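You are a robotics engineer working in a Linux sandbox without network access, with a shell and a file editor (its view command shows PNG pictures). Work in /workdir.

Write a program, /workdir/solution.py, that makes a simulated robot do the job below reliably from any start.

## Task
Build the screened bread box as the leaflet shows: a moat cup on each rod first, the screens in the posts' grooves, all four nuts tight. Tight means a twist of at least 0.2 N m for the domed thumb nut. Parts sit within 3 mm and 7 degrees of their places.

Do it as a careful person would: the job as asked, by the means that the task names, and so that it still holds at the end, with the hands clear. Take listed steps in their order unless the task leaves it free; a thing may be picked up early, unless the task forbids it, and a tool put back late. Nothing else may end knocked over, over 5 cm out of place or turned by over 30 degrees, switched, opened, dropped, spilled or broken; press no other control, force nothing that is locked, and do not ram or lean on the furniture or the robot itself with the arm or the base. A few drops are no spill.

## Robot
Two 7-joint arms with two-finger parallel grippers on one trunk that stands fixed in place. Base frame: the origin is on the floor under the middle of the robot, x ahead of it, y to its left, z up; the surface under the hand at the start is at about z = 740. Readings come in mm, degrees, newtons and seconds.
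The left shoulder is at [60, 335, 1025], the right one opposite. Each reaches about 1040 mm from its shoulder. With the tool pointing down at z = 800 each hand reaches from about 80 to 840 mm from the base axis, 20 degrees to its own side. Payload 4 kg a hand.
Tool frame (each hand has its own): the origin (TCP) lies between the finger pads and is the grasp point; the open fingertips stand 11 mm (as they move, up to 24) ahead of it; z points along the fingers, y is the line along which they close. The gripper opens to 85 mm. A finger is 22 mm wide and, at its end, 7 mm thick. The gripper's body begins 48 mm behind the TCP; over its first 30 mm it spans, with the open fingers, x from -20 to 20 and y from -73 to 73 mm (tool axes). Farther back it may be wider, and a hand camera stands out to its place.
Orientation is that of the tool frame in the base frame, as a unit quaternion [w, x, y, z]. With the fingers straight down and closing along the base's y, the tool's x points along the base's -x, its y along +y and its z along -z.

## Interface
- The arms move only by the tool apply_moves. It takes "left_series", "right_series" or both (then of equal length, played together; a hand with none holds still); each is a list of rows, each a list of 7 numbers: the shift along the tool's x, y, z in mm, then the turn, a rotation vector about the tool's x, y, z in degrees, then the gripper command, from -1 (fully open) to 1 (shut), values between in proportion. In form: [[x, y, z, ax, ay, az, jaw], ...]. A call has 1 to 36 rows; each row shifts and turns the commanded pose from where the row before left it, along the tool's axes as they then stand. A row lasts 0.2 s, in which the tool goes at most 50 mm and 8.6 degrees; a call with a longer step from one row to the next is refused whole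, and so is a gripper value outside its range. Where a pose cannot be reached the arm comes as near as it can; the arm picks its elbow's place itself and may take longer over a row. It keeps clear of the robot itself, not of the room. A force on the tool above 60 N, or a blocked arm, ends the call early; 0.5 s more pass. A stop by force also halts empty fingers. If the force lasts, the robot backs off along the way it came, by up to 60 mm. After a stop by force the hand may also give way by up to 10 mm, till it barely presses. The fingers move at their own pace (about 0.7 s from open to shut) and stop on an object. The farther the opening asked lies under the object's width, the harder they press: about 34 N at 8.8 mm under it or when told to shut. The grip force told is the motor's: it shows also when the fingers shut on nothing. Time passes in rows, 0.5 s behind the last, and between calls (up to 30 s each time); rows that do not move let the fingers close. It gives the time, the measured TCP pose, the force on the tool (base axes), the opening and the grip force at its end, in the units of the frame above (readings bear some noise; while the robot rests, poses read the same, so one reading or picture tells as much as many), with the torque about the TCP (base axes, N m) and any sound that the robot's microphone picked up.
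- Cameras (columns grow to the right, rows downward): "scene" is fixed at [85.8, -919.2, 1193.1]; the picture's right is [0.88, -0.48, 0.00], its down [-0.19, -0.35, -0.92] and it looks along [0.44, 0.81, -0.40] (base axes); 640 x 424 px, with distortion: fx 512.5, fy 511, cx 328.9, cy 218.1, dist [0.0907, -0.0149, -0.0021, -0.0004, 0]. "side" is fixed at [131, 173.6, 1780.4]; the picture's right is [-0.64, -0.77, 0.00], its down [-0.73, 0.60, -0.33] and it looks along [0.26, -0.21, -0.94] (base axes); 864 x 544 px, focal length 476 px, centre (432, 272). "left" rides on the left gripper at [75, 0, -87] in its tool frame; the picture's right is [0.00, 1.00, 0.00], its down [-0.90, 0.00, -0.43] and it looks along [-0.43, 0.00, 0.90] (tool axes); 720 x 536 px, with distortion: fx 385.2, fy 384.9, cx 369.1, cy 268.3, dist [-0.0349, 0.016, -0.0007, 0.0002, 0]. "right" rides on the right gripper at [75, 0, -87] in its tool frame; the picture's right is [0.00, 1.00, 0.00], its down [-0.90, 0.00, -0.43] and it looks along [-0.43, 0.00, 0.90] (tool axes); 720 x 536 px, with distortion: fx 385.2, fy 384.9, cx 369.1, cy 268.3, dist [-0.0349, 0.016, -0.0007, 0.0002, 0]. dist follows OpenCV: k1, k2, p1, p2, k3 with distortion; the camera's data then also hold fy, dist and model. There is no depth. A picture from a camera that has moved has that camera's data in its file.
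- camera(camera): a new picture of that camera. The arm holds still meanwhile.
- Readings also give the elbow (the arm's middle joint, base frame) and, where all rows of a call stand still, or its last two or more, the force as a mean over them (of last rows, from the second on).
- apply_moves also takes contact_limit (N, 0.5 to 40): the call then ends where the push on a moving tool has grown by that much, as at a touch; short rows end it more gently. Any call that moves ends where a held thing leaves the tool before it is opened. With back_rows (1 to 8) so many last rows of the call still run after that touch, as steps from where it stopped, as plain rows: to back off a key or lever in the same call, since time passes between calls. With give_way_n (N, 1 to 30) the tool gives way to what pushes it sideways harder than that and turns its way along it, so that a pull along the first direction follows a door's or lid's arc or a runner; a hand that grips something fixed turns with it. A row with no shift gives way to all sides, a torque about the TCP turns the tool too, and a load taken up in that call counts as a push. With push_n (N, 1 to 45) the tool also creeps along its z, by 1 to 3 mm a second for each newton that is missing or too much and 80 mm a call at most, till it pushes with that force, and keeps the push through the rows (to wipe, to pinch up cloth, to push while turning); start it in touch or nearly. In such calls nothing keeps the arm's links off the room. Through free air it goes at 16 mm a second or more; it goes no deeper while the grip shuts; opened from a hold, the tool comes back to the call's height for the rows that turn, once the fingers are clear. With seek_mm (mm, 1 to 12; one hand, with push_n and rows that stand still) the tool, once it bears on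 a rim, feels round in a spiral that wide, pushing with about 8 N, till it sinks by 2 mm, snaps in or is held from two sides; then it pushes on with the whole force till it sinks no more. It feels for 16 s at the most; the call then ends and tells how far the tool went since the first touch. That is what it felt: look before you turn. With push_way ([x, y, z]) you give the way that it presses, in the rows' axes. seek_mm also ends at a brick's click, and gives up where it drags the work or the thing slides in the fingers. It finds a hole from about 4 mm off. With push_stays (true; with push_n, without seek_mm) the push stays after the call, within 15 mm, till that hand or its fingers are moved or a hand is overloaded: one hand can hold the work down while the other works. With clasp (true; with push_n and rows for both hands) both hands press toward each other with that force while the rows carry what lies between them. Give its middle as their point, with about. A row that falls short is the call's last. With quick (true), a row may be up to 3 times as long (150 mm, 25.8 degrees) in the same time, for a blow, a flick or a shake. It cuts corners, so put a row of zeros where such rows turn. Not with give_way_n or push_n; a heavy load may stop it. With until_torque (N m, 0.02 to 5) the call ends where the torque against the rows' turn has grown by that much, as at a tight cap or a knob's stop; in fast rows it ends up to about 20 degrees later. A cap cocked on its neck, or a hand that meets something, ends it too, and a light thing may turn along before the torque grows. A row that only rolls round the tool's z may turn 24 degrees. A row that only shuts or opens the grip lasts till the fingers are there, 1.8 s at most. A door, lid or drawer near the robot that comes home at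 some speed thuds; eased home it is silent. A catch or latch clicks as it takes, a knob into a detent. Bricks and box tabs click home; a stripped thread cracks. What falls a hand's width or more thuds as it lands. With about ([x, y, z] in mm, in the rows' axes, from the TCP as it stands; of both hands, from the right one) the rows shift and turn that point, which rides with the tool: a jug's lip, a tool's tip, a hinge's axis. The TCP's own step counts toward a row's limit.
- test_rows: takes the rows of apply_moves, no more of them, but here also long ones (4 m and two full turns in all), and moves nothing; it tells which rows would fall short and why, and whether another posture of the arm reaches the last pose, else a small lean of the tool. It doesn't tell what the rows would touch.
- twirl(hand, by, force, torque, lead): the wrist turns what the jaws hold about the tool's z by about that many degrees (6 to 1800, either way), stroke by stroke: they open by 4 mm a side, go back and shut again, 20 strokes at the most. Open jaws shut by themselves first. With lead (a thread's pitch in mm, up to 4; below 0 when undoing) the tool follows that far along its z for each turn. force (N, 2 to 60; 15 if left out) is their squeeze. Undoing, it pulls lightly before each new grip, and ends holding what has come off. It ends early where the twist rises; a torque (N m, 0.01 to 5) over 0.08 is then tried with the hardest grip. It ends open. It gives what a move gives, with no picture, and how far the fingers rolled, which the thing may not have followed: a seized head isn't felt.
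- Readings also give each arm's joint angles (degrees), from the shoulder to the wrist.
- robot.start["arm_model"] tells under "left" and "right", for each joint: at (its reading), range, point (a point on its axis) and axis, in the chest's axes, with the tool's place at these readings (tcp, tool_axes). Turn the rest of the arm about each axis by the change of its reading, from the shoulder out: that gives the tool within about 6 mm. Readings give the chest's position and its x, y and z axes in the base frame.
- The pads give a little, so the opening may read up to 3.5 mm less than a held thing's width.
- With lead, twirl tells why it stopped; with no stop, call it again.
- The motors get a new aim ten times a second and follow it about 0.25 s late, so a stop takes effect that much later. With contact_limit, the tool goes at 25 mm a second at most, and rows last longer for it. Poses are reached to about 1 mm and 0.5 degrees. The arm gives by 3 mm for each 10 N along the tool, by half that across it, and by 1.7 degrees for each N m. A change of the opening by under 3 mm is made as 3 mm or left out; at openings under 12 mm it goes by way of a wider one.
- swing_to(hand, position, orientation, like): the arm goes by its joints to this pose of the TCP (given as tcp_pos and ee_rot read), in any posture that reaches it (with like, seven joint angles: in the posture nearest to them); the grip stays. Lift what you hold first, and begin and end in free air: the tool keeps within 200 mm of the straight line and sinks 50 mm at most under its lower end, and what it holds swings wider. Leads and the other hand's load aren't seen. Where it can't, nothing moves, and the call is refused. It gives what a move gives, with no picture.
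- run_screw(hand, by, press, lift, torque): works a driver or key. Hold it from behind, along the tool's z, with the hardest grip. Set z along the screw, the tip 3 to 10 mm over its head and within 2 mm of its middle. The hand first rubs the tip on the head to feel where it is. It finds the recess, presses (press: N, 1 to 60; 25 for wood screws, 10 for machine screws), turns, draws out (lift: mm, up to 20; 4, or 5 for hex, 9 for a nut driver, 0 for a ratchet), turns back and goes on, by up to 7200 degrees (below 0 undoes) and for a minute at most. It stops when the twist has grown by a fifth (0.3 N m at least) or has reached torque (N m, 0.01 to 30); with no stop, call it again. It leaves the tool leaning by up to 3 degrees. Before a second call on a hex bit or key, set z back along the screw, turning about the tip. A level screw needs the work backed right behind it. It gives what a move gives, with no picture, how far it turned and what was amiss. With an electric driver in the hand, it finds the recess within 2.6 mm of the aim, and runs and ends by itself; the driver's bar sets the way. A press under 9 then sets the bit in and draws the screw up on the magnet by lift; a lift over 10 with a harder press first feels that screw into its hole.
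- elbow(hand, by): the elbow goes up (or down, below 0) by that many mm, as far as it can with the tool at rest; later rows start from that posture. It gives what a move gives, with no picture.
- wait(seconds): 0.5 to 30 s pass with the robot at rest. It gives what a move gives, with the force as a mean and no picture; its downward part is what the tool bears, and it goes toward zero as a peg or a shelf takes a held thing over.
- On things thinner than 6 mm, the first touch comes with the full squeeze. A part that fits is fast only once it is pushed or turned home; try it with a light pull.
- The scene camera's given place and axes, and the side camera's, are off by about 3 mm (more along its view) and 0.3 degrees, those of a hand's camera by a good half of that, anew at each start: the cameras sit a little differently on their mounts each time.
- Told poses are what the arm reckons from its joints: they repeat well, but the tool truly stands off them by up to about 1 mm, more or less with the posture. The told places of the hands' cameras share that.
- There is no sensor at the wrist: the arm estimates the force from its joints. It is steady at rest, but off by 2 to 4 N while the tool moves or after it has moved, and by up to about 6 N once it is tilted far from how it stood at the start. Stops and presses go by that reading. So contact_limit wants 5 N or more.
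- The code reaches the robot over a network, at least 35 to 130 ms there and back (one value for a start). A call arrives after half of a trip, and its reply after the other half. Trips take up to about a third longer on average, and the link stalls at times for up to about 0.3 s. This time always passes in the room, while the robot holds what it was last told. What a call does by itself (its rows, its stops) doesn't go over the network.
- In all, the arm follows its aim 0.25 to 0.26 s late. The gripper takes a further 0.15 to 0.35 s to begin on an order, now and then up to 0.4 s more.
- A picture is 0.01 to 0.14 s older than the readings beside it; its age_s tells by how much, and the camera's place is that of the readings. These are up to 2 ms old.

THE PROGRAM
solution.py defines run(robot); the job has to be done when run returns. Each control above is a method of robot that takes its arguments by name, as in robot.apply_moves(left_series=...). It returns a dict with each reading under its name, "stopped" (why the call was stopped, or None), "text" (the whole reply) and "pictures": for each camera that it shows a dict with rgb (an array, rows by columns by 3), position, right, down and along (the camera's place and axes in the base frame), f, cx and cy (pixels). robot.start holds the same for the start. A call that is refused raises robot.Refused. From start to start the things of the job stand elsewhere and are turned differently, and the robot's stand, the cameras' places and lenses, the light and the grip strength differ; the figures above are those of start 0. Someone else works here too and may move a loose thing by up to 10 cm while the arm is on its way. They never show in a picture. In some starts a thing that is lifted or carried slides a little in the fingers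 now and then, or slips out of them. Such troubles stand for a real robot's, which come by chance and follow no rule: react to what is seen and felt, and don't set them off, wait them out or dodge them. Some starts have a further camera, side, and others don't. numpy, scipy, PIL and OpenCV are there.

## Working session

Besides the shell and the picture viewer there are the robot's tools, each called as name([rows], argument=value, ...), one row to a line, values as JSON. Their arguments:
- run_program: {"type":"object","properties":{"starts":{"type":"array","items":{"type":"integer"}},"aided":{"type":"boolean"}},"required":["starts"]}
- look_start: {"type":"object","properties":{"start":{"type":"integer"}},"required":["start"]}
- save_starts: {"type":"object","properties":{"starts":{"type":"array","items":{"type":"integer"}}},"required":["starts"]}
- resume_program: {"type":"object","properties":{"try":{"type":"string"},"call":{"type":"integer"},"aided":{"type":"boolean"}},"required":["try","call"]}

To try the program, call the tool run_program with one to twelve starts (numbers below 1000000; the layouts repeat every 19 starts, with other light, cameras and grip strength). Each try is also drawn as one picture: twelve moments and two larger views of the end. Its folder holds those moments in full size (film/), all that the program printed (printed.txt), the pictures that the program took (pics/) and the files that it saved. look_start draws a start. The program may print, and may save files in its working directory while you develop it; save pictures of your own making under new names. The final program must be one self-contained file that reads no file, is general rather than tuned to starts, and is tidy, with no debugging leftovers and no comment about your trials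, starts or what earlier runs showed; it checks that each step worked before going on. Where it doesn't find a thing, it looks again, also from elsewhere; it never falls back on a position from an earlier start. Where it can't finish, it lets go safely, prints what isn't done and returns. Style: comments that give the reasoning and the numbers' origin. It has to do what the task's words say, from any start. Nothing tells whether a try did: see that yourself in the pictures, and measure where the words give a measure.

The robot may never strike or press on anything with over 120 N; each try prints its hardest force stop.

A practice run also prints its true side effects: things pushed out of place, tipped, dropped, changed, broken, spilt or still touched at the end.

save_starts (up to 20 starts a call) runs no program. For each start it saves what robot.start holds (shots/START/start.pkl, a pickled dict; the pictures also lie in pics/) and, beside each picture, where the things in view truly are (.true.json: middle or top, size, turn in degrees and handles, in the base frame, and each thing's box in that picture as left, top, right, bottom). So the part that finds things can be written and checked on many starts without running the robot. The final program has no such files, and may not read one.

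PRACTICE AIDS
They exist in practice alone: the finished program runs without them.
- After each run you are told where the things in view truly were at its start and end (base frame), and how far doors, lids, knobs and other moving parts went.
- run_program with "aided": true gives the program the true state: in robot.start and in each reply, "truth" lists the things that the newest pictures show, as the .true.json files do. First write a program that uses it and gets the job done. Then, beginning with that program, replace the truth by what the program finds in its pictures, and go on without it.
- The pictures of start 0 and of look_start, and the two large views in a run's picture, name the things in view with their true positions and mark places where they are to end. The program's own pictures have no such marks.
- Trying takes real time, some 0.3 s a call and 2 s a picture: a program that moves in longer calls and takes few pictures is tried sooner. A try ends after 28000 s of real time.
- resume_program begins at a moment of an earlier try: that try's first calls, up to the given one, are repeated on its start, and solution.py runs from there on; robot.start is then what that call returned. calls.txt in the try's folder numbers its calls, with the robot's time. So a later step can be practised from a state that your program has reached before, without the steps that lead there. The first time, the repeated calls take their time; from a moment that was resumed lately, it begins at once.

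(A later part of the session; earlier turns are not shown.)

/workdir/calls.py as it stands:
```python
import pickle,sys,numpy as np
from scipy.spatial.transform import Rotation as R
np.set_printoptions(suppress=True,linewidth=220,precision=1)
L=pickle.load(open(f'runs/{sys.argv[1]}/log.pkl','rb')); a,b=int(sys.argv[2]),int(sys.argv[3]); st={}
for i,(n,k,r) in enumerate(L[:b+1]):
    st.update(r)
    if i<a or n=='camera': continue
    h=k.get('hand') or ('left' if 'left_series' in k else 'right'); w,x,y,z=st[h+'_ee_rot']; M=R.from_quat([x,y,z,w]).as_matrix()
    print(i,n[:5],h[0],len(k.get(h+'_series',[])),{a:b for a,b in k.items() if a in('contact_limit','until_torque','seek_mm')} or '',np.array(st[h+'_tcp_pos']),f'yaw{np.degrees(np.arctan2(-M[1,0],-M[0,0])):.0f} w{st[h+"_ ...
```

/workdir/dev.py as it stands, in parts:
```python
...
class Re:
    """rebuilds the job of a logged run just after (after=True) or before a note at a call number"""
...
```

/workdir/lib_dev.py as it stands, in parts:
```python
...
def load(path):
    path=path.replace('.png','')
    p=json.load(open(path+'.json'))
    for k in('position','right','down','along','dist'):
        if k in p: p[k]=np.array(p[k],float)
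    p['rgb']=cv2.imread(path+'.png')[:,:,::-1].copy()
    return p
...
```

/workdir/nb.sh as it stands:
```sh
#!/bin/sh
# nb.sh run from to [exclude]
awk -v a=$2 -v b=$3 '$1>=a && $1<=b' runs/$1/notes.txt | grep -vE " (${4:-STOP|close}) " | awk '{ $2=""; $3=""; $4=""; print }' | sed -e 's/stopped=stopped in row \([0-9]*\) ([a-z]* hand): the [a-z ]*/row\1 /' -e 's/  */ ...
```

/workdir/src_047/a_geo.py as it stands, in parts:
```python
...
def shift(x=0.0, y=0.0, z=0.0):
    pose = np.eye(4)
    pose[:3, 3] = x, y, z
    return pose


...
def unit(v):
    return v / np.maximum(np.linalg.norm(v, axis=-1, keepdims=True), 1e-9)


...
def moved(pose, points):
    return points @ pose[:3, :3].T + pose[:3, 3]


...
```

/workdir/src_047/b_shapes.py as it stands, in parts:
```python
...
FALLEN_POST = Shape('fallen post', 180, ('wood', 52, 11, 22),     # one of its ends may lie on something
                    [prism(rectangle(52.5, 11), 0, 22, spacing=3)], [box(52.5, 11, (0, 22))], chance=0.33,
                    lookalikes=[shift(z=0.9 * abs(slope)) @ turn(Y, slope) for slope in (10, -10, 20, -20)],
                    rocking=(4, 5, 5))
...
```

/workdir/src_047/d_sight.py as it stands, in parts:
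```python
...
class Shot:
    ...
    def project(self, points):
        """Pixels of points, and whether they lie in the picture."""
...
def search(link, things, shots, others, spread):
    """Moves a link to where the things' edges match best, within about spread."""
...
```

```bash
cd /workdir; sed -n 421,800p src/g_job.py; cat rec.py
```

```text
        self.seated = {step: {} for step in LEAFLET}     # step: {number of the seat: part}
        self.squared = []                                # posts found square with all screens in
        self.tight = set()                               # numbers of seats
        self.leg = None                                  # the one under way
        self.doubts = collections.Counter()
        self.lost_at = np.zeros(3)                       # where a part last slipped out

    # -------------------------------------------------------------- handling

    def hold(self, leg):
        """From now on the part rides with the hand. The pads fix it across their faces, but it may
        slide and turn between them."""
        part, spread = leg.origin.part, spread_of((3, 0.7, 3), (1.5, 3, 1.5), leg.grip.hold)
        self.leg, self.begun = leg, True
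        part.carrier, part.link = leg.arm, Link(inv(leg.grip.hold), spread)

    def take(self, leg, step=None):
        """Returns whether the part is in the hand; it is not if the close look upsets the plan."""
        self.leg, arm, grip, part = leg, leg.arm, leg.grip, leg.origin.part
        shape = part.shape
        note('way', what=part.shape.name, arm=arm.name, at=part.pose[:3, 3].round(), seat=leg.goal.seat, to=leg.goal.pose[:3, 3].round(), worth=round(leg.worth))
        self.travel(arm, leg.joints)
        pose, opening = taking(grip, leg.origin.pose)[1]
        arm.go(pose, opening=opening)
        if part.carrier is None:
            self.check_loose(part, arm)
        elif not self.measure(part, [arm]):
            self.things.remove(part)
            raise Trouble(f'the {part.shape.name} is not on the plinth')
        origin = leg.origin._replace(pose=part.pose @ leg.origin.spin)
        route = taking(grip, origin.pose)
        if part.carrier and self.confirm(step, part) or room(route, self.obstacles(part)) < 1 \
                or part.shape is not shape or abs(wrap(yaw_of(origin.pose) - yaw_of(leg.origin.pose))) > 25:
            arm.go(raised(arm.aim, HIGH))
            return False
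        route = [(arm.aim_for(pose), opening) for pose, opening in route[1:]]
        shut = [opening for _, opening in route].index(SHUT)
        arm.follow(route[:shut], 10)
        if grip.presses:         # 3 mm beyond the touch make about 9 N
            arm.touch(arm.aim @ shift(z=arm.aim[2, 3] - TABLE - fingertip(grip.opening)), mm=1)
            arm.move(arm.aim @ shift(z=3))
        arm.grasp(part, leg.grip.width)
        self.hold(leg._replace(origin=origin if part.carrier is None else origin._replace(route=None)))
        arm.follow(route[shut + 1:-1], 10)
        arm.go(shift(z=min(45, route[-1][0][2, 3] - arm.aim[2, 3])) @ arm.aim, mm=12)
        arm.go(route[-1][0], mm=25)
        return True

    def carry(self, leg):
        """Carries a part toward its goal, the higher the lower it is seen to hang in the fingers."""
        arm, part = leg.arm, leg.origin.part
        if not self.measure(part, [arm], with_box=False):
            raise Trouble(f'the {part.shape.name} is not to be seen in the hand')
        sunk = shift(z=max((arm.link.pose @ part.link.expected - part.pose)[2, 3], 0))
        note('sunk', mm=round(sunk[2, 3], 1))
        end = leg.goal.route(leg.grip, leg.goal.pose)[0][0]
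        arm.go(*carrying(sunk @ arm.aim, sunk @ end, leg.long_way), mm=30)

    def take_over(self, leg):
        arm, giver, part = leg.arm, leg.arm.other, leg.origin.part
        note('way', what='over', arm=arm.name, worth=round(leg.worth))
        arm.swing(leg.joints)
        arm.grip(36)
        from_above = arm.look()
        arm.go(receiving(leg.grip, leg.origin.pose)[1][0])
        if not self.measure(part, self.arms, with_box=False, earlier=[from_above]):
            raise Trouble(f'the {part.shape.name} is not to be seen in the hand')
        arm.follow([(arm.aim_for(pose), opening) for pose, opening in receiving(leg.grip, part.pose @ leg.origin.spin)[1:]], 8)
        arm.grasp(part, leg.grip.width)
        giver.grip(36)
        self.hold(leg)
        giver.follow([(giver.aim @ shift(z=-60), 36)], 10)
        self.park(giver)

    def put_down(self, leg, aside):
        """Lowers a part till it meets the table, lets go, and looks whether it rests as meant."""
        arm, part = leg.arm, leg.origin.part
        if not self.measure(part, [arm], with_box=False):
            raise Trouble(f'the {part.shape.name} is not to be seen in the hand')
        slipped = leg.goal.pose @ inv(part.link.pose) @ inv(leg.goal.pose @ leg.grip.hold)
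        route = [(slipped @ pose, opening) for pose, opening in leaving(leg.grip, leg.goal.pose)]
        arm.go(shift(z=35) @ route[0][0], mm=20)
        arm.touch(shift(z=-1.5) @ route[0][0])
        if arm.aim[2, 3] > route[0][0][2, 3] + 7:
            raise Trouble(f'the {part.shape.name} meets something over the table')
        arm.grip(route[0][1])
        part.shape, part.carrier = aside.shape, None
        part.link = Link(leg.goal.pose @ inv(aside.rest), sliding(part.shape, 2, 5))
        arm.follow(route[1:-1], 12)
        self.check_loose(part, arm)
        arm.go(raised(arm.aim, HIGH))

    def put_back(self, leg):
        """Takes a part that is still in the hand back the way it came, and lets go of it there.
        Where there is no such way, it is lowered onto what is under it."""
        arm, route = leg.arm, taking(leg.grip, leg.origin.pose)
        if leg.origin.route is not taking:
            arm.move(at_height(arm.aim, HIGH - 100), mm=4, contact_limit=5)
            return
        arm.move(raised(arm.aim, route[-1][0][2, 3]), mm=6, contact_limit=20)
        self.park(arm.other)
        back = carrying(route[-1][0], leg.goal.route(leg.grip, leg.goal.pose)[0][0], leg.long_way)
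        arm.go(*back[nearest(back, arm.aim)::-1], mm=30)
        for pose, opening in route[-2::-1]:
            arm.move(pose, opening=opening, mm=6, degrees=2, contact_limit=6)

    def free_hands(self):
        """Gets both hands empty, out of the work and parked, however things stand."""
        leg, self.leg = self.leg, None
        for part in [thing for thing in self.things if thing.carrier in self.arms]:
            self.things.remove(part)
            self.lost_at = part.pose[:3, 3]
            if leg.arm.holds:
                self.put_back(leg)
        for arm in self.arms:
            if arm.aim[2, 3] < HIGH - 1 or arm.opening == SHUT:
                arm.grip(min(arm.width + 12, FULL_OPENING))
                arm.move(arm.aim @ shift(z=-45), mm=8, contact_limit=15)
                arm.move(raised(arm.aim, HIGH + 20), mm=15)
        self.park_both()

    # -------------------------------------------------------------- the steps

    def confirm(self, step, part):
        """Notes a part as seated if it was measured within the task's 3 mm and 7 degrees of a
        free seat. A nut is only stuck on its rod so far."""
        for number, seat in enumerate(step.seats):
            pose = inv(seat) @ part.link.pose
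            turned = 0 if part.shape.round else abs(wrap(yaw_of(pose), part.shape.period))
            miss = pose[:3, 3] - Z * step.short * (step is NUTS)
            if number not in self.seated[step] and np.linalg.norm(miss) < 3 and np.hypot(turned, tilt_of(pose)) < 7:
                note('seated', miss=miss.round(1), turned=round(turned, 1), tilt=round(tilt_of(pose), 1))
                self.seated[step][number] = part
                spins = [seat @ spin for spin in part.shape.spins]
                part.seat = part.link.pose if step is NUTS else spins[nearest(spins, part.link.pose)]
                part.reseat()
                return True
        return False

    def origins(self, parts, obstacles):
        """Of a fallen post, the end nearer to where it slipped out is taken to be its foot."""
        ends = [End(taking, part.pose @ spin, obstacles(part), spin, part) for part in parts for spin in part.spins]
        return [end._replace(cost=10 * (end.part.shape is FALLEN_POST and (self.lost_at - end.pose[:3, 3]) @ end.pose[:3, 0] < 0))
                for end in ends]

    def way_to_seat(self, step, parts, obstacles):
        around = obstacles(*parts) if len(parts) == 1 else obstacles()
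        goals = [End(functools.partial(placing, short=step.short), self.plinth.pose @ seat @ spin, around, spin, seat=number)
                 for number, seat in enumerate(step.seats) if number not in self.seated[step] for spin in step.shape.spins]
        return plan_way(self.arms, step, self.origins(parts, obstacles), goals, self.doubts)

    def way_aside(self, parts, obstacles):
        """A leg that takes one of the parts to an open spot, and how it will rest there, or None."""
        around, spots = obstacles(), [shift(*spot) for spot in self.spots]
        costs = abs(self.spots[:, 1]) / 100 - clearance(placed(spots, [box(15, 15, (0, 100))]), around[1:], 100) / 10
        chosen = []
        for k in np.argsort(costs):      # the six most open ones that are well apart
            if len(chosen) < 6 and all(np.linalg.norm(self.spots[k] - self.spots[other]) > 70 for other in chosen):
                chosen.append(k)
        for aside in SET_ASIDE.get(parts[0].shape, []):
            goals = [End(placing, spots[k] @ turn(Z, yaw) @ aside.rest, around, cost=costs[k] - costs.min())
                     for k in chosen for yaw in range(0, 360, 45)]
            goals = [goal for goal in goals if clearance(placed([goal.pose], parts[0].shape.boxes), around[1:])[0] > 10]
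            leg = plan_leg(self.arms, aside.grips, self.origins(parts, obstacles), goals, self.doubts)
            if leg:
                return leg, aside
        return None

    def set_aside(self, parts):
        """Returns whether there was a way to set one of the parts aside."""
        way = self.way_aside(parts, self.obstacles)
        if way and self.take(way[0]):
            self.carry(way[0])
            self.put_down(*way)
        return way is not None

    def clear_nuts(self):
        """Fetches the nuts that the finished box would put out of reach."""
        gone = [thing for thing in self.loose() if thing.shape is not NUT]
        walls = placed(self.plinth.pose, [box(105, 85, (FLOOR_SEAT, NUT_SEAT))])
        for nut in self.loose(NUT):
            if not self.way_to_seat(NUTS, [nut], lambda *parts: np.concatenate([self.obstacles(*gone, *parts), walls])):
                self.set_aside([nut])

    def make_way(self, step, parts):
        """Sets aside one of some parts that no hand can bring to its seat, or else a neighbour
        that is in the way."""
        if self.set_aside(parts):
            return
        near = [thing for thing in self.loose() if thing not in parts and thing.shape in SET_ASIDE]
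        near.sort(key=lambda thing: np.linalg.norm(thing.pose[:3, 3] - parts[0].pose[:3, 3]) - thing.shape.height)

        def cleared(*without):
            return self.obstacles(*without, *near[:3])

        helps = self.way_aside(parts, cleared) or parts[0].shape is step.shape and self.way_to_seat(step, parts, cleared)
        if not (helps and any(self.set_aside([thing]) for thing in near[:3])):
            self.things = [thing for thing in self.things if thing not in parts]     # they may be false finds
            raise Trouble(f'there is no way for a {parts[0].shape.name} to its seat')

    def fit_part(self, step):
        """A part that is on the plinth but not known to sit right comes first, a fallen one last."""
        doubtful = self.doubtful()
        if doubtful and self.confirm(step, doubtful[0]):
            return
        if doubtful and step is ROOFS:
            return self.rub_down(doubtful[0])
        if step in SCREENS and not doubtful:
            for post in self.seated[POSTS].values():
                if abs(post.turned) > 3.5:
                    self.square(post)
        loose = [thing for thing in self.loose() if thing.shape.whole is step.shape]
        parts = doubtful or [part for part in loose if not part.fallen] or loose[:1]
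        if not parts:
            raise Trouble(f'no {step.shape.name} is to be seen')
        legs = parts[0].shape is step.shape and self.way_to_seat(step, parts, self.obstacles)
        if not legs:
            self.make_way(step, parts)
        elif self.take(legs[0], step):
            self.carry(legs[0])
            for leg in legs[1:]:
                self.take_over(leg)
                self.carry(leg)
            Insertion(self, step, legs[-1]).run()

    def rub_down(self, roof):
        """A roof that is let go a mm aside hangs where the rods widen, with no room for a finger
        under it. So the fingertips press on it and feel round, and drag it along till it sinks."""
        plan = plan_strokes(self.arms, roof.pose, PRESSING, [np.eye(4)], [STROKE_ROW], self.obstacles(roof), self.doubts)
        if not plan:
            raise Trouble('no hand finds room to press the roof down')
        arm, joints, grip, _, _ = plan
        note('way', what='rub', arm=arm.name, grip=PRESSING.index(grip))
        self.doubts[arm, grip] += 1          # any further try presses elsewhere
        self.travel(arm, joints)
        above, touching = (roof.pose @ pose for pose, _ in grip.take[:2])
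        arm.go(shift(z=15) @ touching, opening=SHUT, mm=15)
        arm.move(shift(z=-3) @ touching, mm=3, contact_limit=6)
        arm.feel()
        arm.go(shift(z=25) @ arm.aim, mm=10)
        arm.grip(FULL_OPENING)
        low = arm.look()
        arm.go(raised(above, HIGH + 50))
        roof.link = Link(roof.link.pose, spread_of((1, 1, 5), (2, 2, 0.5)))
        if self.measure(roof, [arm], earlier=[low]):
            self.confirm(ROOFS, roof)

    def square(self, post):
        """A screen that goes in only half a mm aside turns its post by 4 degrees, and the task
        allows 7. So this looks at a seated post from close by, and turns it back."""
        plan = plan_strokes(self.arms, self.plinth.pose @ post.seat, CORNER_GRIPS, [turn(Z, STROKE_ROW)],
                            [2 * STROKE_ROW], self.obstacles(post), self.doubts)
        if not plan:
            return
        arm, joints, grip, _, _ = plan
        note('way', what='square', arm=arm.name, at=post.pose[:3, 3].round(), grip=CORNER_GRIPS.index(grip), turned=round(post.turned, 1))
        self.travel(arm, joints)
        for tries_left in 3, 2, 1, 0:
            arm.go(post.pose @ grip.take[0][0], opening=grip.opening, mm=15)
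            post.reseat()
            post.link.spread = spread_of(0.3, (0.2, 0.2, 4))
            if not self.measure(post, [arm]):
                raise Trouble('a post is not to be seen on its rod')
            note('turned', by=round(post.turned, 1))
            if abs(post.turned) < 2 or not tries_left:
                break
            start, end = (arm.aim_for(post.pose @ turn(Z, angle) @ grip.hold) for angle in (0, -post.turned))
            arm.follow([(start, grip.opening)], 10)
            arm.grasp(post, grip.width)
            arm.move(end, degrees=2)
            arm.grip(grip.opening)
            post.link.pose = post.seat
        arm.go(raised(arm.aim, HIGH))

    def screw_down(self, arm, nut, poses):
        """Turns the nut between the fingers stroke by stroke, with the hardest grip. The arm's
        reading of the twist is off by up to 0.25 N m now and then, so one stop says little and
        it takes four in a row. Weak fingers slip on a tight nut without any stop."""
        turns = stops = 0
        while stops < 4 and turns < NUTS.short / PITCH + 3:
            arm.grasp(nut, NUTS.grips[0].width)
            stopped = arm.move(*poses[1:], until_torque=1.5 * TIGHT)
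            stops, reached = (stops + 1) * bool(stopped), nearest(poses, arm.aim)
            turns += reached * STROKE_ROW / 360
            arm.grip(36)
            note('stroke', turns=round(turns, 1), stops=stops, w=arm.width)
            arm.go(*poses[reached::-1])

    def tighten(self, number):
        """A stroke turns the nut's star by whole points, so that the pads always meet it alike.
        It keeps the height of a nut 2 mm over its seat; the pads are long enough for all others."""
        nut, seat = self.seated[NUTS][number], NUTS.seats[number]

        def level():
            return upright((*nut.pose[:2, 3], TABLE + NUT_SEAT + 2), yaw_of(nut.pose))

        plan = plan_strokes(self.arms, level(), NUTS.grips, NUT.spins, (108, 72), self.obstacles(nut), self.doubts)
        if not plan:
            raise Trouble('no hand finds room to turn a nut')
        arm, joints, grip, spin, sweep = plan
        note('way', what='strokes', arm=arm.name, seat=number, grip=NUTS.grips.index(grip), sweep=sweep)

        def stroke():
            return [arm.aim_for(pose) for pose in stroking(level() @ spin, grip, sweep)]

        self.travel(arm, joints)
        arm.go(shift(z=45) @ stroke()[0], opening=grip.opening)
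        nut.link = Link(nut.link.pose, spread_of(0.7, (1, 1, 5)))
        if not self.measure(nut, [arm]):
            raise Trouble('a nut is not to be seen on its rod')
        poses = stroke()
        arm.follow([(poses[0], grip.opening)], 10)
        # From now on the nut is looked for at any turn, and at any height on its thread.
        nut.link = Link(shift(z=1.5) @ seat, spread_of((0.5, 0.5, 2.5), (0.5, 0.5, 10)))
        self.screw_down(arm, nut, poses)
        # The views from the two ends of a stroke together tell its height.
        arm.go(*poses[1:])
        first = arm.look()
        arm.go(*poses[-2::-1])
        seen = self.measure(nut, [arm], earlier=[first])
        arm.go(raised(arm.aim, HIGH))
        nut.seat, gap = nut.link.pose, (nut.link.pose - seat)[2, 3]
        note('nut', gap=round(gap, 2), seen=seen)
        if not seen or gap > 2.5:
            raise Trouble('a nut is not down on the roof')
        self.tight.add(number)

    def build(self):
        """Goes on from wherever the work stands."""
        for step in LEAFLET:
            if step is FLOORS and not self.seated[FLOORS]:
                self.clear_nuts()
            while step is ROOFS and len(self.squared) < 4:
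                post = self.seated[POSTS][len(self.squared)]
                self.square(post)
                if abs(post.turned) > 6:
                    raise Trouble(f'a post is turned by {post.turned:.0f} degrees')
                self.squared.append(post)
            # Besides one round for each part there are some for a new plan or for setting one aside.
            for _ in range(4 * len(step.seats)):
                if len(self.seated[step]) < len(step.seats):
                    self.fit_part(step)
            if len(self.seated[step]) < len(step.seats):
                raise Trouble(f'the {step.shape.name} step makes no headway')
        for number in 0, 2, 1, 3:        # crosswise, which keeps the roof level
            if number not in self.tight:
                self.tighten(number)

    def undone(self):
        missing = {f'{step.shape.name} to fit': len(step.seats) - len(self.seated[step]) for step in LEAFLET}
        missing['nut to tighten'] = len(NUTS.seats) - len(self.tight)
        return ', '.join(f'{count} x {what}' for what, count in missing.items() if count)


def run(robot):
    """After any trouble, a new round frees the hands, looks at everything afresh and goes on.
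    It gives up after nine rounds that bring the work no further."""
    job, rounds = Job(robot), collections.Counter()
    job.draw_in()
    for _ in range(40):
        try:
            job.free_hands()
            rounds[job.undone()] += 1
            if not job.undone() or rounds[job.undone()] > 9:
                break
            if not job.survey():
                job.survey()
            job.build()
        except (Trouble, robot.Refused) as trouble:
            print(f'Trouble: {trouble}.')
            note('trouble', what=str(trouble)[:100])
            if job.leg:
                job.doubts[job.leg.arm, job.leg.grip] += 1
    print(f'Not done: {job.undone()}.' if job.undone() else 'The bread box is built.')

# ---- development recorder (not part of the final program) ----
import pickle as _pk, time as _tm, traceback as _tb
np.set_printoptions(suppress=True,linewidth=200,precision=2)
_KIND={'bread box plinth':PLINTH,'rimmed floor board':FLOOR,'green roof board':ROOF,'moat cup':CUP,'grooved post':POST,'long fly screen':LONG_SCREEN,'short fly screen':SHORT_SCREEN,'domed thumb nut':NUT}
_R=None; _NOTES=[]; _SNAP=[]
class _Rec:
    def __init__(s,r):
        s._r=r; s.start=r.start; s.Refused=r.Refused; s.log=[('start',{},s._slim(r.start))]; s.clock=0; s.npic=0
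    def _slim(s,d):
        d=dict(d); d['pictures']={c:{k:v for k,v in p.items() if k!='rgb'} for c,p in d.get('pictures',{}).items()}; return d
    def __getattr__(s,n):
        f=getattr(s._r,n)
        def g(*a,**k):
            try: r=f(*a,**k)
            except s.Refused as e:
                s.log.append((n,k,{'refused':str(e)})); note('refused',n=n,why=str(e)[:100]); raise
            s.log.append((n,k,s._slim(r))); s.clock=r.get('clock',s.clock); s.npic+=n=='camera'
            if r.get('stopped') and 'as much as was asked' not in r['stopped'] and 'torque grew' not in r['stopped']: note('STOP',why=r['stopped'][:150])
            return r
        return g
def _true(shots_n,thing):
    best=None
    for n,k,r in _R.log[-shots_n:]:
        for t in r.get('truth',[]):
            if _KIND.get(t['name']) is thing.shape.whole:
                d=np.array(t['centre'])-moved(thing.pose,np.array([0,0,thing.shape.height/2]))
                if best is None or np.linalg.norm(d)<np.linalg.norm(best[0]): best=d,t
    return best
def note(tag,job=None,shots=(),part=None,**k):
    txt=' '.join(f'{a}={b}' for a,b in k.items()).replace('np.float64','').replace('np.float32','')
    if part is not None:
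        txt+=f' at={part.pose[:3,3].round(1)} tilt={tilt_of(part.pose):.1f}'
        t,p=_true(len(shots),part),_true(len(shots),job.plinth)
        if t: txt+=f' true-est={t[0][:2].round(1)} foot={t[1]["foot_top_z"][0]}'
        if p: txt+=f' plinth={p[0][:2].round(1)}'
    elif tag=='survey':
        txt+=' '.join(f"{t.shape.name[:5]}({t.pose[0,3]:.0f},{t.pose[1,3]:.0f},{yaw_of(t.pose):.0f})" for t in job.things)
    if job is not None:
        _SNAP.append(dict(tag=tag,call=len(_R.log)-1,pic=_R.npic,part=job.things.index(part) if part in job.things else None,
            things=[(t.shape.name,t.pose,getattr(t.carrier,'name',t.carrier and 'plinth')) for t in job.things],fixtures=dict(job.fixtures),expected=[t.link.expected for t in job.things],
            cams=[s.pose for s in shots],mounts=[a.mount.pose for a in job.arms],tools=[a.link.pose for a in job.arms]))
    _NOTES.append(f'{len(_R.log)-1:4d} p{_R.npic} t{_R.clock:.0f} c{_tm.process_time():.0f} {tag} {txt}')
_run=run
def run(robot):
    global _R
    _R=r=_Rec(robot)
    try: _run(r)
    except Exception: _NOTES.append(_tb.format_exc()); print(_tb.format_exc()[-300:])
    finally:
        open('notes.txt','w').write('\n'.join(_NOTES)+'\n'); _pk.dump(r.log,open('log.pkl','wb')); _pk.dump(_SNAP,open('snap.pkl','wb'))
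```

```bash
cd /workdir; W=170 sh nb.sh 047_start83 625 1010 'survey' | cut -c1-190 | head -70; cat nutcrop.py; cat show.py
```

```text
625 measure match=[75, 0.55, 103, 0.41] built=[0.71, 0.64] at=[662. 121.9 915.4] tilt=0.7
625 seated miss=[-0.5 -0.2 0.5] turned=0 tilt=0.7
625 way what=nut arm=right at=[301. 66. 740.] seat=3 to=[659. -18. 909.] worth=-7
630 close near=['plin', 27, 0.44, 'nut', 53, 0.24, 'nut', 75, 0.4] at=[301.3 65.9 740. ] tilt=0.0
636 measure match=[73, 0.39] built=[0.0] at=[302.2 65.8 954.5] tilt=0.7
636 sunk mm=0.0
637 STOP why=stopped in row 7 right hand: the held thing left the tool; the commanded pose is now the measured one
637 trouble what=the right hand did not arrive: stopped in row 7 right hand: the held thing left the tool; the comm
668 way what=nut arm=right at=[406. 124. 740.] seat=3 to=[659. -18. 909.] worth=-8
671 close near=['plin', 55, 0.36, 'floo', 34, 0.73, 'post', 9, 0.61, 'cup', 30, 0.54, 'cup', 65, 0.55, 'shor', 6, 0.0, 'nut', 83, 0.39, 'nut', 100, 0.21] at=[406.3 123.3 
677 measure match=[93, 0.38] built=[0.0] at=[405.8 123.6 952.7] tilt=0.7
677 sunk mm=0.2
681 measure match=[87, 0.41, 44, 0.62] built=[0.6, 0.61] at=[659.1 -17.7 953.5] tilt=1.1
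684 measure match=[93, 0.37, 44, 0.56] built=[0.62, 0.62] at=[659.9 -17.8 925.7] tilt=0.4
684 line miss=[ 0.47 -0.09 -0.17 -0.36 -0.23 -0. ] offset=0.48
688 measure match=[90, 0.39, 38, 0.46] built=[0.64, 0.6] at=[659.9 -17.7 915.4] tilt=0.3
688 down height=6.5  force=[0.6, -0.2, 1.7]
693 measure match=[85, 0.5, 103, 0.47] built=[0.61, 0.61] at=[659.4 -17.6 915.4] tilt=1.2
693 seated miss=[-0.3 -0.4 0.5] turned=0 tilt=1.2
693 trouble what=there is no way for a nut to its seat
722 way what=nut arm=right at=[442. 146. 741.] seat=1 to=[482. 125. 909.] worth=-23
725 close near=['plin', 113, 0.47, 'floo', 166, 0.59, 'long', 52, 0.39, 'post', 35, 0.51, 'post', 30, 0.29, 'post', 39, 0.47, 'cup', 68, 0.42, 'cup', 139, 0.54, 'cup', 12
725 trouble what=the nut on edge is not where it was
756 way what=nut arm=right at=[442. 145. 741.] seat=1 to=[482. 125. 908.] worth=-27
760 close near=['plin', 105, 0.42, 'floo', 164, 0.54, 'long', 50, 0.35, 'post', 33, 0.48, 'post', 29, 0.3, 'post', 40, 0.47, 'cup', 67, 0.47, 'cup', 141, 0.54, 'cup', 121
760 trouble what=the nut on edge is not where it was
791 way what=nut arm=right at=[442. 145. 741.] seat=1 to=[482. 125. 908.] worth=-30
795 close near=['plin', 83, 0.38, 'floo', 53, 0.7, 'post', 16, 0.49, 'cup', 50, 0.43, 'cup', 139, 0.57, 'shor', 10, 0.26, 'nut ', 104, 0.24] at=[441.3 146.4 740. ] tilt=8
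796 way what=nut on edge arm=right at=[441. 146. 740.] seat=None to=[ 341. -147. 740.] worth=-22
799 close near=['plin', 56, 0.44, 'floo', 50, 0.74, 'post', 20, 0.63, 'cup', 48, 0.4, 'cup', 135, 0.61, 'shor', 9, 0.04, 'nut ', 74, 0.13] at=[442.6 145.3 739.9] tilt=2.3
799 trouble what=the nut on edge is not where it was
830 way what=nut arm=right at=[442. 146. 741.] seat=1 to=[482. 125. 909.] worth=-33
833 close near=['plin', 120, 0.42, 'floo', 165, 0.54, 'long', 56, 0.34, 'post', 32, 0.48, 'post', 30, 0.33, 'post', 39, 0.35, 'cup', 70, 0.41, 'cup', 137, 0.52, 'cup', 12
833 trouble what=the nut on edge is not where it was
864 way what=nut arm=left at=[442. 145. 741.] seat=1 to=[482. 125. 908.] worth=-37
868 close near=['plin', 137, 0.58, 'floo', 36, 0.73, 'post', 34, 0.44, 'cup', 56, 0.56, 'cup', 17, 0.6, 'cup', 134, 0.63, 'shor', 8, 0.47, 'nut ', 91, 0.42] at=[441.7 147
869 way what=nut on its side arm=right at=[442. 147. 741.] seat=None to=[322. 12. 750.] worth=-38
873 close near=['plin', 82, 0.41, 'floo', 70, 0.56, 'post', 90, 0.46, 'cup', 48, 0.58, 'cup', 89, 0.58, 'roof', 4, 0.38, 'shor', 50, 0.48, 'nut ', 90, 0.25] at=[441.5 145
874 trouble what=there is no way for a nut on its side to its seat
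902 way what=nut arm=right at=[442. 146. 741.] seat=1 to=[482. 125. 908.] worth=-36
905 close near=['plin', 90, 0.44, 'floo', 120, 0.6, 'long', 25, 0.6, 'post', 27, 0.64, 'post', 4, 0.01, 'post', 34, 0.52, 'cup', 56, 0.3, 'cup', 82, 0.55, 'cup', 129, 0.6
906 way what=nut on edge arm=right at=[441. 145. 741.] seat=None to=[330. 83. 740.] worth=-17
909 close near=['plin', 95, 0.42, 'floo', 95, 0.64, 'post', 5, 0.06, 'post', 39, 0.51, 'cup', 51, 0.41, 'cup', 80, 0.55, 'cup', 105, 0.67, 'shor', 18, 0.4, 'nut ', 106, 0
910 trouble what=there is no way for a nut on edge to its seat
938 way what=nut arm=right at=[442. 146. 741.] seat=1 to=[482. 125. 909.] worth=-38
941 close near=['plin', 102, 0.4, 'floo', 164, 0.55, 'long', 59, 0.34, 'post', 35, 0.57, 'post', 29, 0.37, 'post', 48, 0.4, 'cup', 71, 0.45, 'cup', 139, 0.5, 'cup', 125, 
941 trouble what=the nut on edge is not where it was
972 way what=nut arm=left at=[442. 145. 741.] seat=1 to=[482. 125. 908.] worth=-37
976 close near=['plin', 137, 0.61, 'floo', 36, 0.72, 'post', 34, 0.42, 'cup', 58, 0.58, 'cup', 17, 0.58, 'cup', 135, 0.67, 'shor', 8, 0.42, 'nut ', 95, 0.46] at=[442.5 14
977 way what=nut on its side arm=right at=[443. 148. 741.] seat=None to=[322. 12. 750.] worth=-26
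981 close near=['plin', 101, 0.02, 'floo', 105, 0.03, 'post', 12, 0.09, 'post', 17, 0.43, 'cup', 99, 0.09, 'cup', 13, 0.0, 'cup', 135, 0.04, 'shor', 49, 0.07, 'nut ', 98,
981 trouble what=a plinth is no longer where it was
"""nutcrop.py run:call ... : big crops round the part of a note"""
from dev import *
rows=[]
for a in sys.argv[1:]:
    run,call=a.split(':')[:2]; r=Re(run,int(call)); ims=[]
    P=moved(r.part.pose,np.array([[0,0,r.part.shape.height/2]]))
    for s in r.shots:
        px,ok=s.project(P); u,v=px[0].astype(int); h=60
        im=np.pad(s.rgb[:,:,::-1],((200,200),(200,200),(0,0)))[v+200-h:v+200+h,u+200-h:u+200+h]
        rows.append(cv2.resize(im,(300,300),interpolation=cv2.INTER_CUBIC))
while len(rows)%4: rows.append(rows[0]*0)
cv2.imwrite('v1.png',np.vstack([np.hstack(rows[i:i+4]) for i in range(0,len(rows),4)]))
from dev import *
ims=[]
for a in sys.argv[1:]:
    run,call=a.split(':')[:2]; r=Re(run,int(call)); r.show(scale=0.9,raw=a.endswith(':r')); ims.append(cv2.imread('v1.png'))
W=max(i.shape[1] for i in ims)
cv2.imwrite('v1.png',np.vstack([np.pad(i,((0,0),(0,W-i.shape[1]),(0,0))) for i in ims]))
```

```bash
cd /workdir; python nutcrop.py 047_start83:725 047_start83:795 047_start83:799 047_start83:868 047_start83:873 047_start83:905 047_start83:909 047_start83:976; cp v1.png v2.png; python calls.py 047_start83 976 982 | cut -c1-260; python show.py 047_start83:976:r 047_start83:981:r
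```

```text
977 apply l 4  [436.  151.1 976.3] yaw-46 w38.1 [ 2. -2. -1.]  
978 swing l 0  [ 424.7  498.4 1116.3] yaw-155 w38.1 [ 1. -3. -2.]  
979 swing r 0  [428.9 144.4 976.3] yaw-59 w49.6 [-0.  1.  2.]  
980 apply r 4  [428.8 144.4 817.7] yaw-59 w38.1 [-0.  2.  2.]  
982 apply r 1  [428.6 144.3 818. ] yaw-59 w49.6 [-1.  0.  2.]  
```

View /workdir/v2.png

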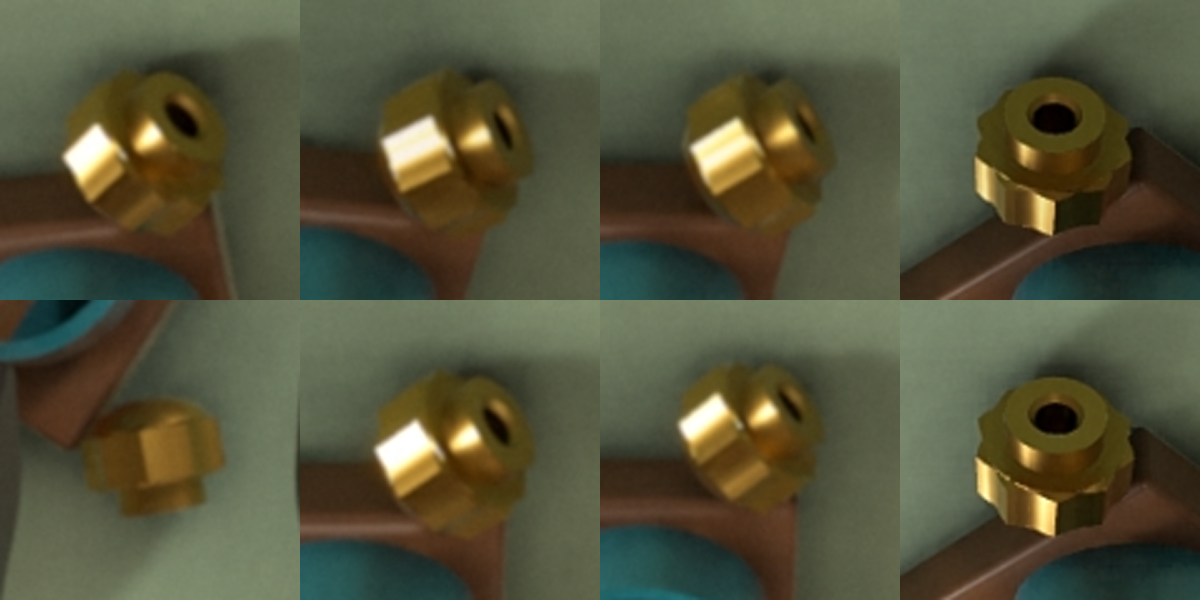

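View /workdir/v1.png

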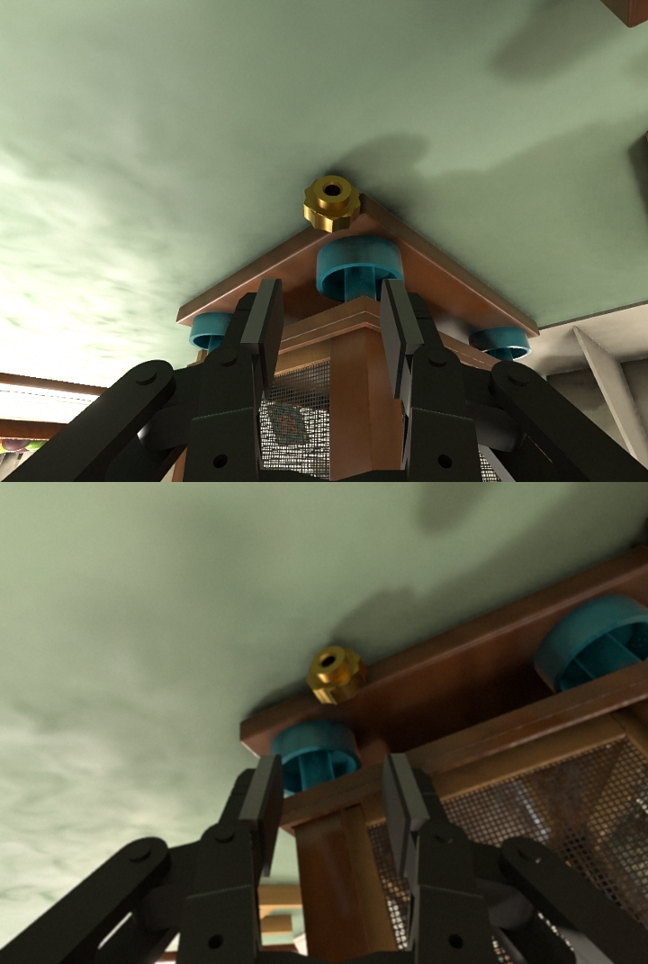

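```bash
cd /workdir; W=150 sh nb.sh 047_start84 395 470 'survey\|line\|down\|sunk' | cut -c1-150 | grep -v measure | head -30;  W=150 sh nb.sh 047_start87 370 440 'survey\|line\|down\|sunk' | grep -v measure | cut -c1-150 | head -30; cat dev.py | head -60
```

```text
396 close near=['roof', 132, 0.65, 'post', 161, 0.77] at=[ 586.9 -370.2 739.9] tilt=0.0
401 trouble what=the right hand did not arrive: stopped in row 7 right hand: the held thing left the tool; the comm
432 survey plint603,61,-89 floor603,60,-89 post671,152,-178 post531,149,-89 cup536,-30,-59 cup671,152,-74 cup675,-27,-29 cup532,149,61 post535,-30,1 r
432 way what=fallen post arm=right at=[ 717. -297. 739.] seat=None to=[384. 51. 792.] worth=-22
435 close near=['plin', 87, 0.48, 'floo', 73, 0.61, 'cup', 47, 0.42, 'cup', 164, 0.57, 'roof', 113, 0.6, 'fall', 105, 0.63] at=[ 717.1 -296. 738.9] ti
441 sunk mm=0.0
448 close near=['plin', 77, 0.59, 'floo', 136, 0.75, 'post', 69, 0.64, 'cup', 137, 0.61, 'cup', 138, 0.57, 'post', 13, 0.62, 'roof', 287, 0.69, 'long'
449 way what=post arm=right at=[372. 52. 740.] seat=0 to=[675. -27. 796.] worth=-12
452 close near=['plin', 69, 0.53, 'floo', 97, 0.65, 'post', 207, 0.66, 'cup', 34, 0.66, 'cup', 97, 0.52, 'long', 44, 0.39, 'shor', 78, 0.74, 'shor', 1
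458 sunk mm=0.0
465 line miss=[-0.61 0.75 -2.9 0.32 0.4 -0.59] offset=1.12
468 line miss=[-0.21 0.49 -0.68 0.02 0.1 0.11] offset=0.56
371 close near=['plin', 74, 0.44, 'cup', 105, 0.55, 'cup', 95, 0.51, 'floo', 88, 0.39, 'roof', 285, 0.53, 'long', 286, 0.5, 'long', 286, 0.61, 'shor',
376 trouble what=the post has slipped out of the fingers
407 survey plint475,11,-90 cup405,-78,-120 cup545,-79,-60 cup545,101,30 floor476,10,-90 post405,-79,-1 post545,-80,89 post405,101,-89 cup406,102,-135 
407 way what=fallen post arm=left at=[ 337. -451. 740.] seat=None to=[ 275. -230. 792.] worth=-23
411 close near=['fall', 105, 0.64] at=[ 336.1 -450.9 738.9] tilt=0.2
417 sunk mm=1.3
425 close near=['roof', 97, 0.81, 'post', 152, 0.8] at=[ 275. -219.1 740. ] tilt=0.0
426 way what=post arm=left at=[ 275. -219. 740.] seat=3 to=[545. 101. 796.] worth=-12
429 close near=['plin', 22, 0.52, 'cup', 12, 0.51, 'roof', 142, 0.81, 'post', 329, 0.65, 'nut', 96, 0.47] at=[ 274.9 -219.1 739.9] tilt=0.0
435 sunk mm=2.0
import glob,pickle,json,time,sys,os
def note(*a,**k): pass
for _f in sorted(glob.glob('/workdir/'+os.environ.get('SRC','src')+'/*.py')): exec(compile(open(_f).read(),_f,'exec'))
np.set_printoptions(suppress=True,linewidth=170,precision=2)
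KIND={'bread box plinth':PLINTH,'rimmed floor board':FLOOR,'green roof board':ROOF,'moat cup':CUP,'grooved post':POST,'long fly screen':LONG_SCREEN,'short fly screen':SHORT_SCREEN,'domed thumb nut':NUT}
class Fake:
    class Refused(Exception): pass
    def camera(s,camera): return s.reply
def replay(run,model_from=None):
    """yields (index, arms, shot, truth) for each camera call of a logged run"""
    d=f'/workdir/runs/{run}'; L=pickle.load(open(d+'/log.pkl','rb'))
    st=dict(L[0][2])
    if 'arm_model' not in st: st['arm_model']=pickle.load(open('/workdir/shots/0/start.pkl','rb'))['arm_model']
    fk=Fake(); arms={n:Arm(fk,n,st) for n in('left','right')}
    arms['left'].other,arms['right'].other=arms['right'],arms['left']
    files={c:[f for f in sorted(glob.glob(f'{d}/pics/*_{c}.png'),key=lambda f:int(f.split('/')[-1].split('_')[0])) if '/000_' not in f] for c in arms}
    for i,(n,k,r) in enumerate(L):
        if n=='camera':
            c=k['camera']
            if c not in arms: continue
            f=files[c].pop(0); p=dict(r['pictures'][c]); p['rgb']=cv2.imread(f)[:,:,::-1].copy()
            fk.reply={'pictures':{c:p}}; sh=arms[c].look(); sh.file=f; sh.arm=arms[c]; sh.i=i
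            yield i,arms,sh,r.get('truth',[])
        elif 'refused' not in r and i:
            st.update(r)
            for c,a in arms.items():
                if k.get('hand')==c or c+'_series' in k: a.link=Link(a.pose,TOOL_SPREAD)
def true_things(truths):
    T=[]
    for t in truths:
        sh=KIND[t['name']]; p=np.array([*t['centre'][:2],t['foot_top_z'][0]])
        if any(o.shape is sh and np.linalg.norm(o.pose[:3,3]-p)<12 for o in T): continue
        th=Thing(sh,upright(p,t['yaw']),sliding(sh,20,10)); th.true=th.pose; T.append(th)
    return T
def draw(shot,seen,scale=2,box_=None):
    im=cv2.resize(shot.rgb[:,:,::-1],None,fx=scale,fy=scale,interpolation=cv2.INTER_CUBIC)
    for s in seen:
        if s.shot is not shot: continue
        m=s.pull(np.zeros(1),1.0)[0]
        for p,w in zip(s.pixels,m):
            cv2.circle(im,tuple(np.round(((p+.5)*scale-.5)*8).astype(int).tolist()),8,(0,255,0) if w>.4 else (0,0,255),-1,cv2.LINE_AA,3)
    if box_ is not None:
        x0,y0,x1,y1=[int(v*scale) for v in box_]; im=im[max(y0,0):y1,max(x0,0):x1]
    return im
def draw_boxes(shot,boxes,im,scale=2,col=(255,0,255)):
    for b in boxes:
        for ax in range(3):
            o=[a for a in range(3) if a!=ax]
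            for s1 in(1,-1):
                for s2 in(1,-1):
                    P=b[0]+s1*b[1+o[0]]*b[4,o[0]]+s2*b[1+o[1]]*b[4,o[1]]+np.linspace(-1,1,12)[:,None]*b[1+ax]*b[4,ax]
                    px,ok=shot.project(P)
                    for j in range(11):
                        if ok[j] and ok[j+1]: cv2.line(im,tuple((px[j]*scale).astype(int).tolist()),tuple((px[j+1]*scale).astype(int).tolist()),col,1,cv2.LINE_AA)
    return im
SURVEYS=[r.split('/')[-1] for r in sorted(glob.glob('/workdir/runs/01[89]_*'))]
def survey_data(run):
    R=list(replay(run)); return R[0][1],[r[2] for r in R],true_things([t for r in R for t in r[3]])
SH={s.name:s for s in [*KIND.values(),FALLEN_POST,*NUT.kin,*CUP.kin]}
@functools.lru_cache(2)
```

```bash
cd /workdir; cat > postcrop.py <<'E'
"""postcrop.py run:call ... : crops round the top of the part"""
from dev import *
rows=[]
for a in sys.argv[1:]:
    run,call=a.split(':')[:2]; r=Re(run,int(call)); ims=[]
    lying=r.part.shape is FALLEN_POST
    P=moved(r.part.pose,np.array([[0,0,11 if lying else 100]]))
    for s in r.shots[:1]:
        px,ok=s.project(P); u,v=px[0].astype(int); h=150 if lying else 75
        im=np.pad(s.rgb[:,:,::-1],((200,200),(200,200),(0,0)))[v+200-h:v+200+h,u+200-h:u+200+h]
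        rows.append(cv2.resize(im,(300,300),interpolation=cv2.INTER_CUBIC))
while len(rows)%4: rows.append(rows[0]*0)
cv2.imwrite('v1.png',np.vstack([np.hstack(rows[i:i+4]) for i in range(0,len(rows),4)]))
E
python postcrop.py 047_start84:396 047_start84:435 047_start84:448 047_start84:452 047_start87:371 047_start87:411 047_start87:425 047_start87:429; grep -n '"name": "grooved post"' -A22 shots/0/pics/*scene*.true.json | head -40
```

```text
1:{"time_s": 0.0, "things": [{"name": "bread box plinth", "centre": [510.0, -40.0, 831.0], "size": [236.0, 196.0, 181.0], "yaw": -90.0, "tilt": 0, "foot_top_z": [740.0, 921.0], "box": [241, 134, 375, 266]}, {"name": "rimmed floor board", "centre": [541.0, 231.0, 768.0], "size": [211.0, 171.0, 13.0], "yaw": -94.0, "tilt": 0, "foot_top_z": [762.0, 775.0], "box": [224, 162, 313, 203]}, {"name": "green roof board", "centre": [501.0, -295.0, 769.0], "size": [211.0, 171.0, 14.0], "yaw": -81.0, "tilt": 0, "foot_top_z": [762.0, 776.0], "box": [290, 239, 452, 327]}, {"name": "moat cup", "centre": [293.0, -211.0, 756.0], "size": [46.0, 46.0, 32.0], "yaw": -91.0, "tilt": 0, "foot_top_z": [740.0, 772.0], "box": [216, 279, 246, 307]}, {"name": "grooved post", "centre": [371.0, -141.0, 792.0], "size": [22.0, 22.0, 105.0], "yaw": -62.0, "tilt": 0, "foot_top_z": [740.0, 845.0], "box": [249, 213, 269, 273]}, {"name": "moat cup", "centre": [285.0, -281.0, 756.0], "size": [46.0, 46.0, 32.0], "yaw": -95.0, "tilt": 0, "foot_top_z": [740.0, 772.0], "box": [225, 301, 258, 332]}, {"name": "grooved post", "centre": [354.0, -276.0, 792.0], "size": [22.0, 22.0, 105.0], "yaw": 65.0, "tilt": 0, "foot_top_z": [740.0, 845.0], "box": [272, 246, 290, 312]}, {"name": "moat cup", "centre": [300.0, -391.0, 756.0], "size": [46.0, 46.0, 32.0], "yaw": -90.0, "tilt": 0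, "foot_top_z": [740.0, 772.0], "box": [262, 338, 297, 372]}, {"name": "grooved post", "centre": [315.0, -335.0, 792.0], "size": [22.0, 22.0, 105.0], "yaw": 7.0, "tilt": 0, "foot_top_z": [740.0, 845.0], "box": [260, 268, 285, 342]}, {"name": "moat cup", "centre": [355.0, -477.0, 756.0], "size": [46.0, 46.0, 32.0], "yaw": 70.0, "tilt": 0, "foot_top_z": [740.0, 772.0], "box": [329, 361, 366, 400]}, {"name": "grooved post", "centre": [504.0, -446.0, 792.0], "size": [22.0, 22.0, 105.0], "yaw": -178.0, "tilt": 0, "foot_top_z": [740.0, 845.0], "box": [414, 270, 443, 345]}, {"name": "long fly screen", "centre": [383.0, 245.0, 798.0], "size": [166.0, 6.0, 104.0], "yaw": -105.0, "tilt": 0, "foot_top_z": [746.0, 850.0], "box": [199, 147, 207, 211]}, {"name": "long fly screen", "centre": [350.0, 254.0, 798.0], "size": [166.0, 6.0, 104.0], "yaw": -105.0, "tilt": 0, "foot_top_z": [746.0, 850.0], "box": [184, 148, 191, 212]}, {"name": "short fly screen", "centre": [317.0, 263.0, 798.0], "size": [126.0, 6.0, 104.0], "yaw": -105.0, "tilt": 0, "foot_top_z": [746.0, 850.0], "box": [167, 151, 177, 211]}, {"name": "short fly screen", "centre": [284.0, 271.0, 798.0], "size": [126.0, 6.0, 104.0], "yaw": -105.0, "tilt": 0, "foot_top_z": [746.0, 850.0], "box": [151, 152, 162, 211]}, {"name": "domed thumb nut", "centre": [348.0, -10.0, 750.0], "size": [26.0, 25.0, 20.0], "yaw": -51.0, "tilt": 0, "foot_top_z": [740.0, 760.0], "box": [218, 234, 231, 246]}]}
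```

View /workdir/v1.png

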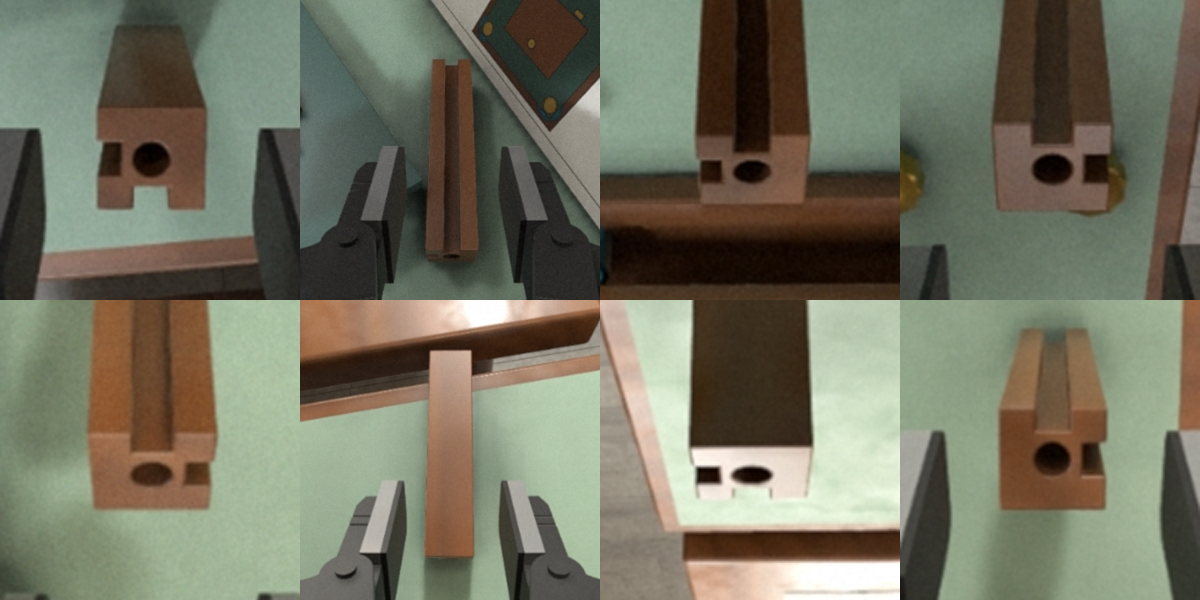

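```bash
cd /workdir; ls runs/047_start84 | head -20; grep -l 'what=fallen post' runs/*/notes.txt; cat > footchk.py <<'E'
from dev import *
import re
for f in sorted(glob.glob('runs/0[34]*/notes.txt')):
    t=open(f).read()
    if 'what=fallen post' not in t: continue
    d=os.path.dirname(f); L=pickle.load(open(d+'/log.pkl','rb'))
    def pose(r,h):
        w,x,y,z=r[h+'_ee_rot']; p=shift(*r[h+'_tcp_pos']); p[:3,:3]=Rotation.from_quat([x,y,z,w]).as_matrix(); return p
    lines=t.split('\n')
    for i,l in enumerate(lines):
        if 'what=fallen post' in l:
            c=int(l.split()[0]); h=re.search('arm=(\w+)',l)[1]
            at=np.array(re.search(r'at=\[([^\]]*)',l)[1].split(),float)
            tr=[x for x in lines[:i] if ' trouble ' in x and ('slipped' in x or 'left the tool' in x)]
            if not tr: continue
            ct=int(tr[-1].split()[0]); hh='left' if L[ct][2].get('left_tcp_pos',[0,0,0])[1]<330 else 'right'
            k=ct
            while 'left_tcp_pos' not in L[k][2]: k-=1
            arm=[a for a in('left','right') if L[k][2][a+'_width']<23][0] if any(L[k][2][a+'_width']<23 for a in('left','right')) else hh
            lost=np.array(L[k][2][arm+'_tcp_pos'])
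            held=[pose(r,h) for n,kk,r in L[c:c+20] if h+'_width' in r and r[h+'_width']<24]
            if not held: continue
            first=held[0]; low=[p for p in held]; 
            j=[n for n,(nn,kk,r) in enumerate(L[c:c+20]) if h+'_width' in r and r[h+'_width']<24]
            end=j[0]
            for n in j:
                if n-end<=2: end=n
            last=pose(L[c+end][2],h)
            foot=first[:3,:3]@last[:3,:3].T@(-Z)
            print(d[5:],c,'lost',lost.round(),'at',at,'dist',np.linalg.norm((lost-at)[:2]).round(),'foot dir',foot.round(2),'cos to lost',round(float(foot[:2]@unit((lost-at)[:2])),2))
E
python footchk.py
```

```text
calls.txt
film
film.png
log.pkl
notes.txt
pics
printed.txt
snap.pkl
solution.py
runs/028_start3/notes.txt
runs/028_start5/notes.txt
runs/028_start9/notes.txt
runs/030_start53/notes.txt
runs/047_start84/notes.txt
runs/047_start87/notes.txt
030_start53 352 lost [ 379. -314. 1041.] at [ 326. -494.  747.] dist 187.0 foot dir [ 0.46  0.88 -0.1 ] cos to lost 0.98
047_start84 432 lost [ 424.  499. 1116.] at [ 717. -297.  739.] dist 848.0 foot dir [ 0. -0. -1.] cos to lost -0.0
047_start87 407 lost [ 368. -383. 1041.] at [ 337. -451.  740.] dist 75.0 foot dir [-0.17 -0.98 -0.02] cos to lost -0.97/workdir/footchk.py:12: SyntaxWarning: invalid escape sequence '\w'
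  c=int(l.split()[0]); h=re.search('arm=(\w+)',l)[1]
```

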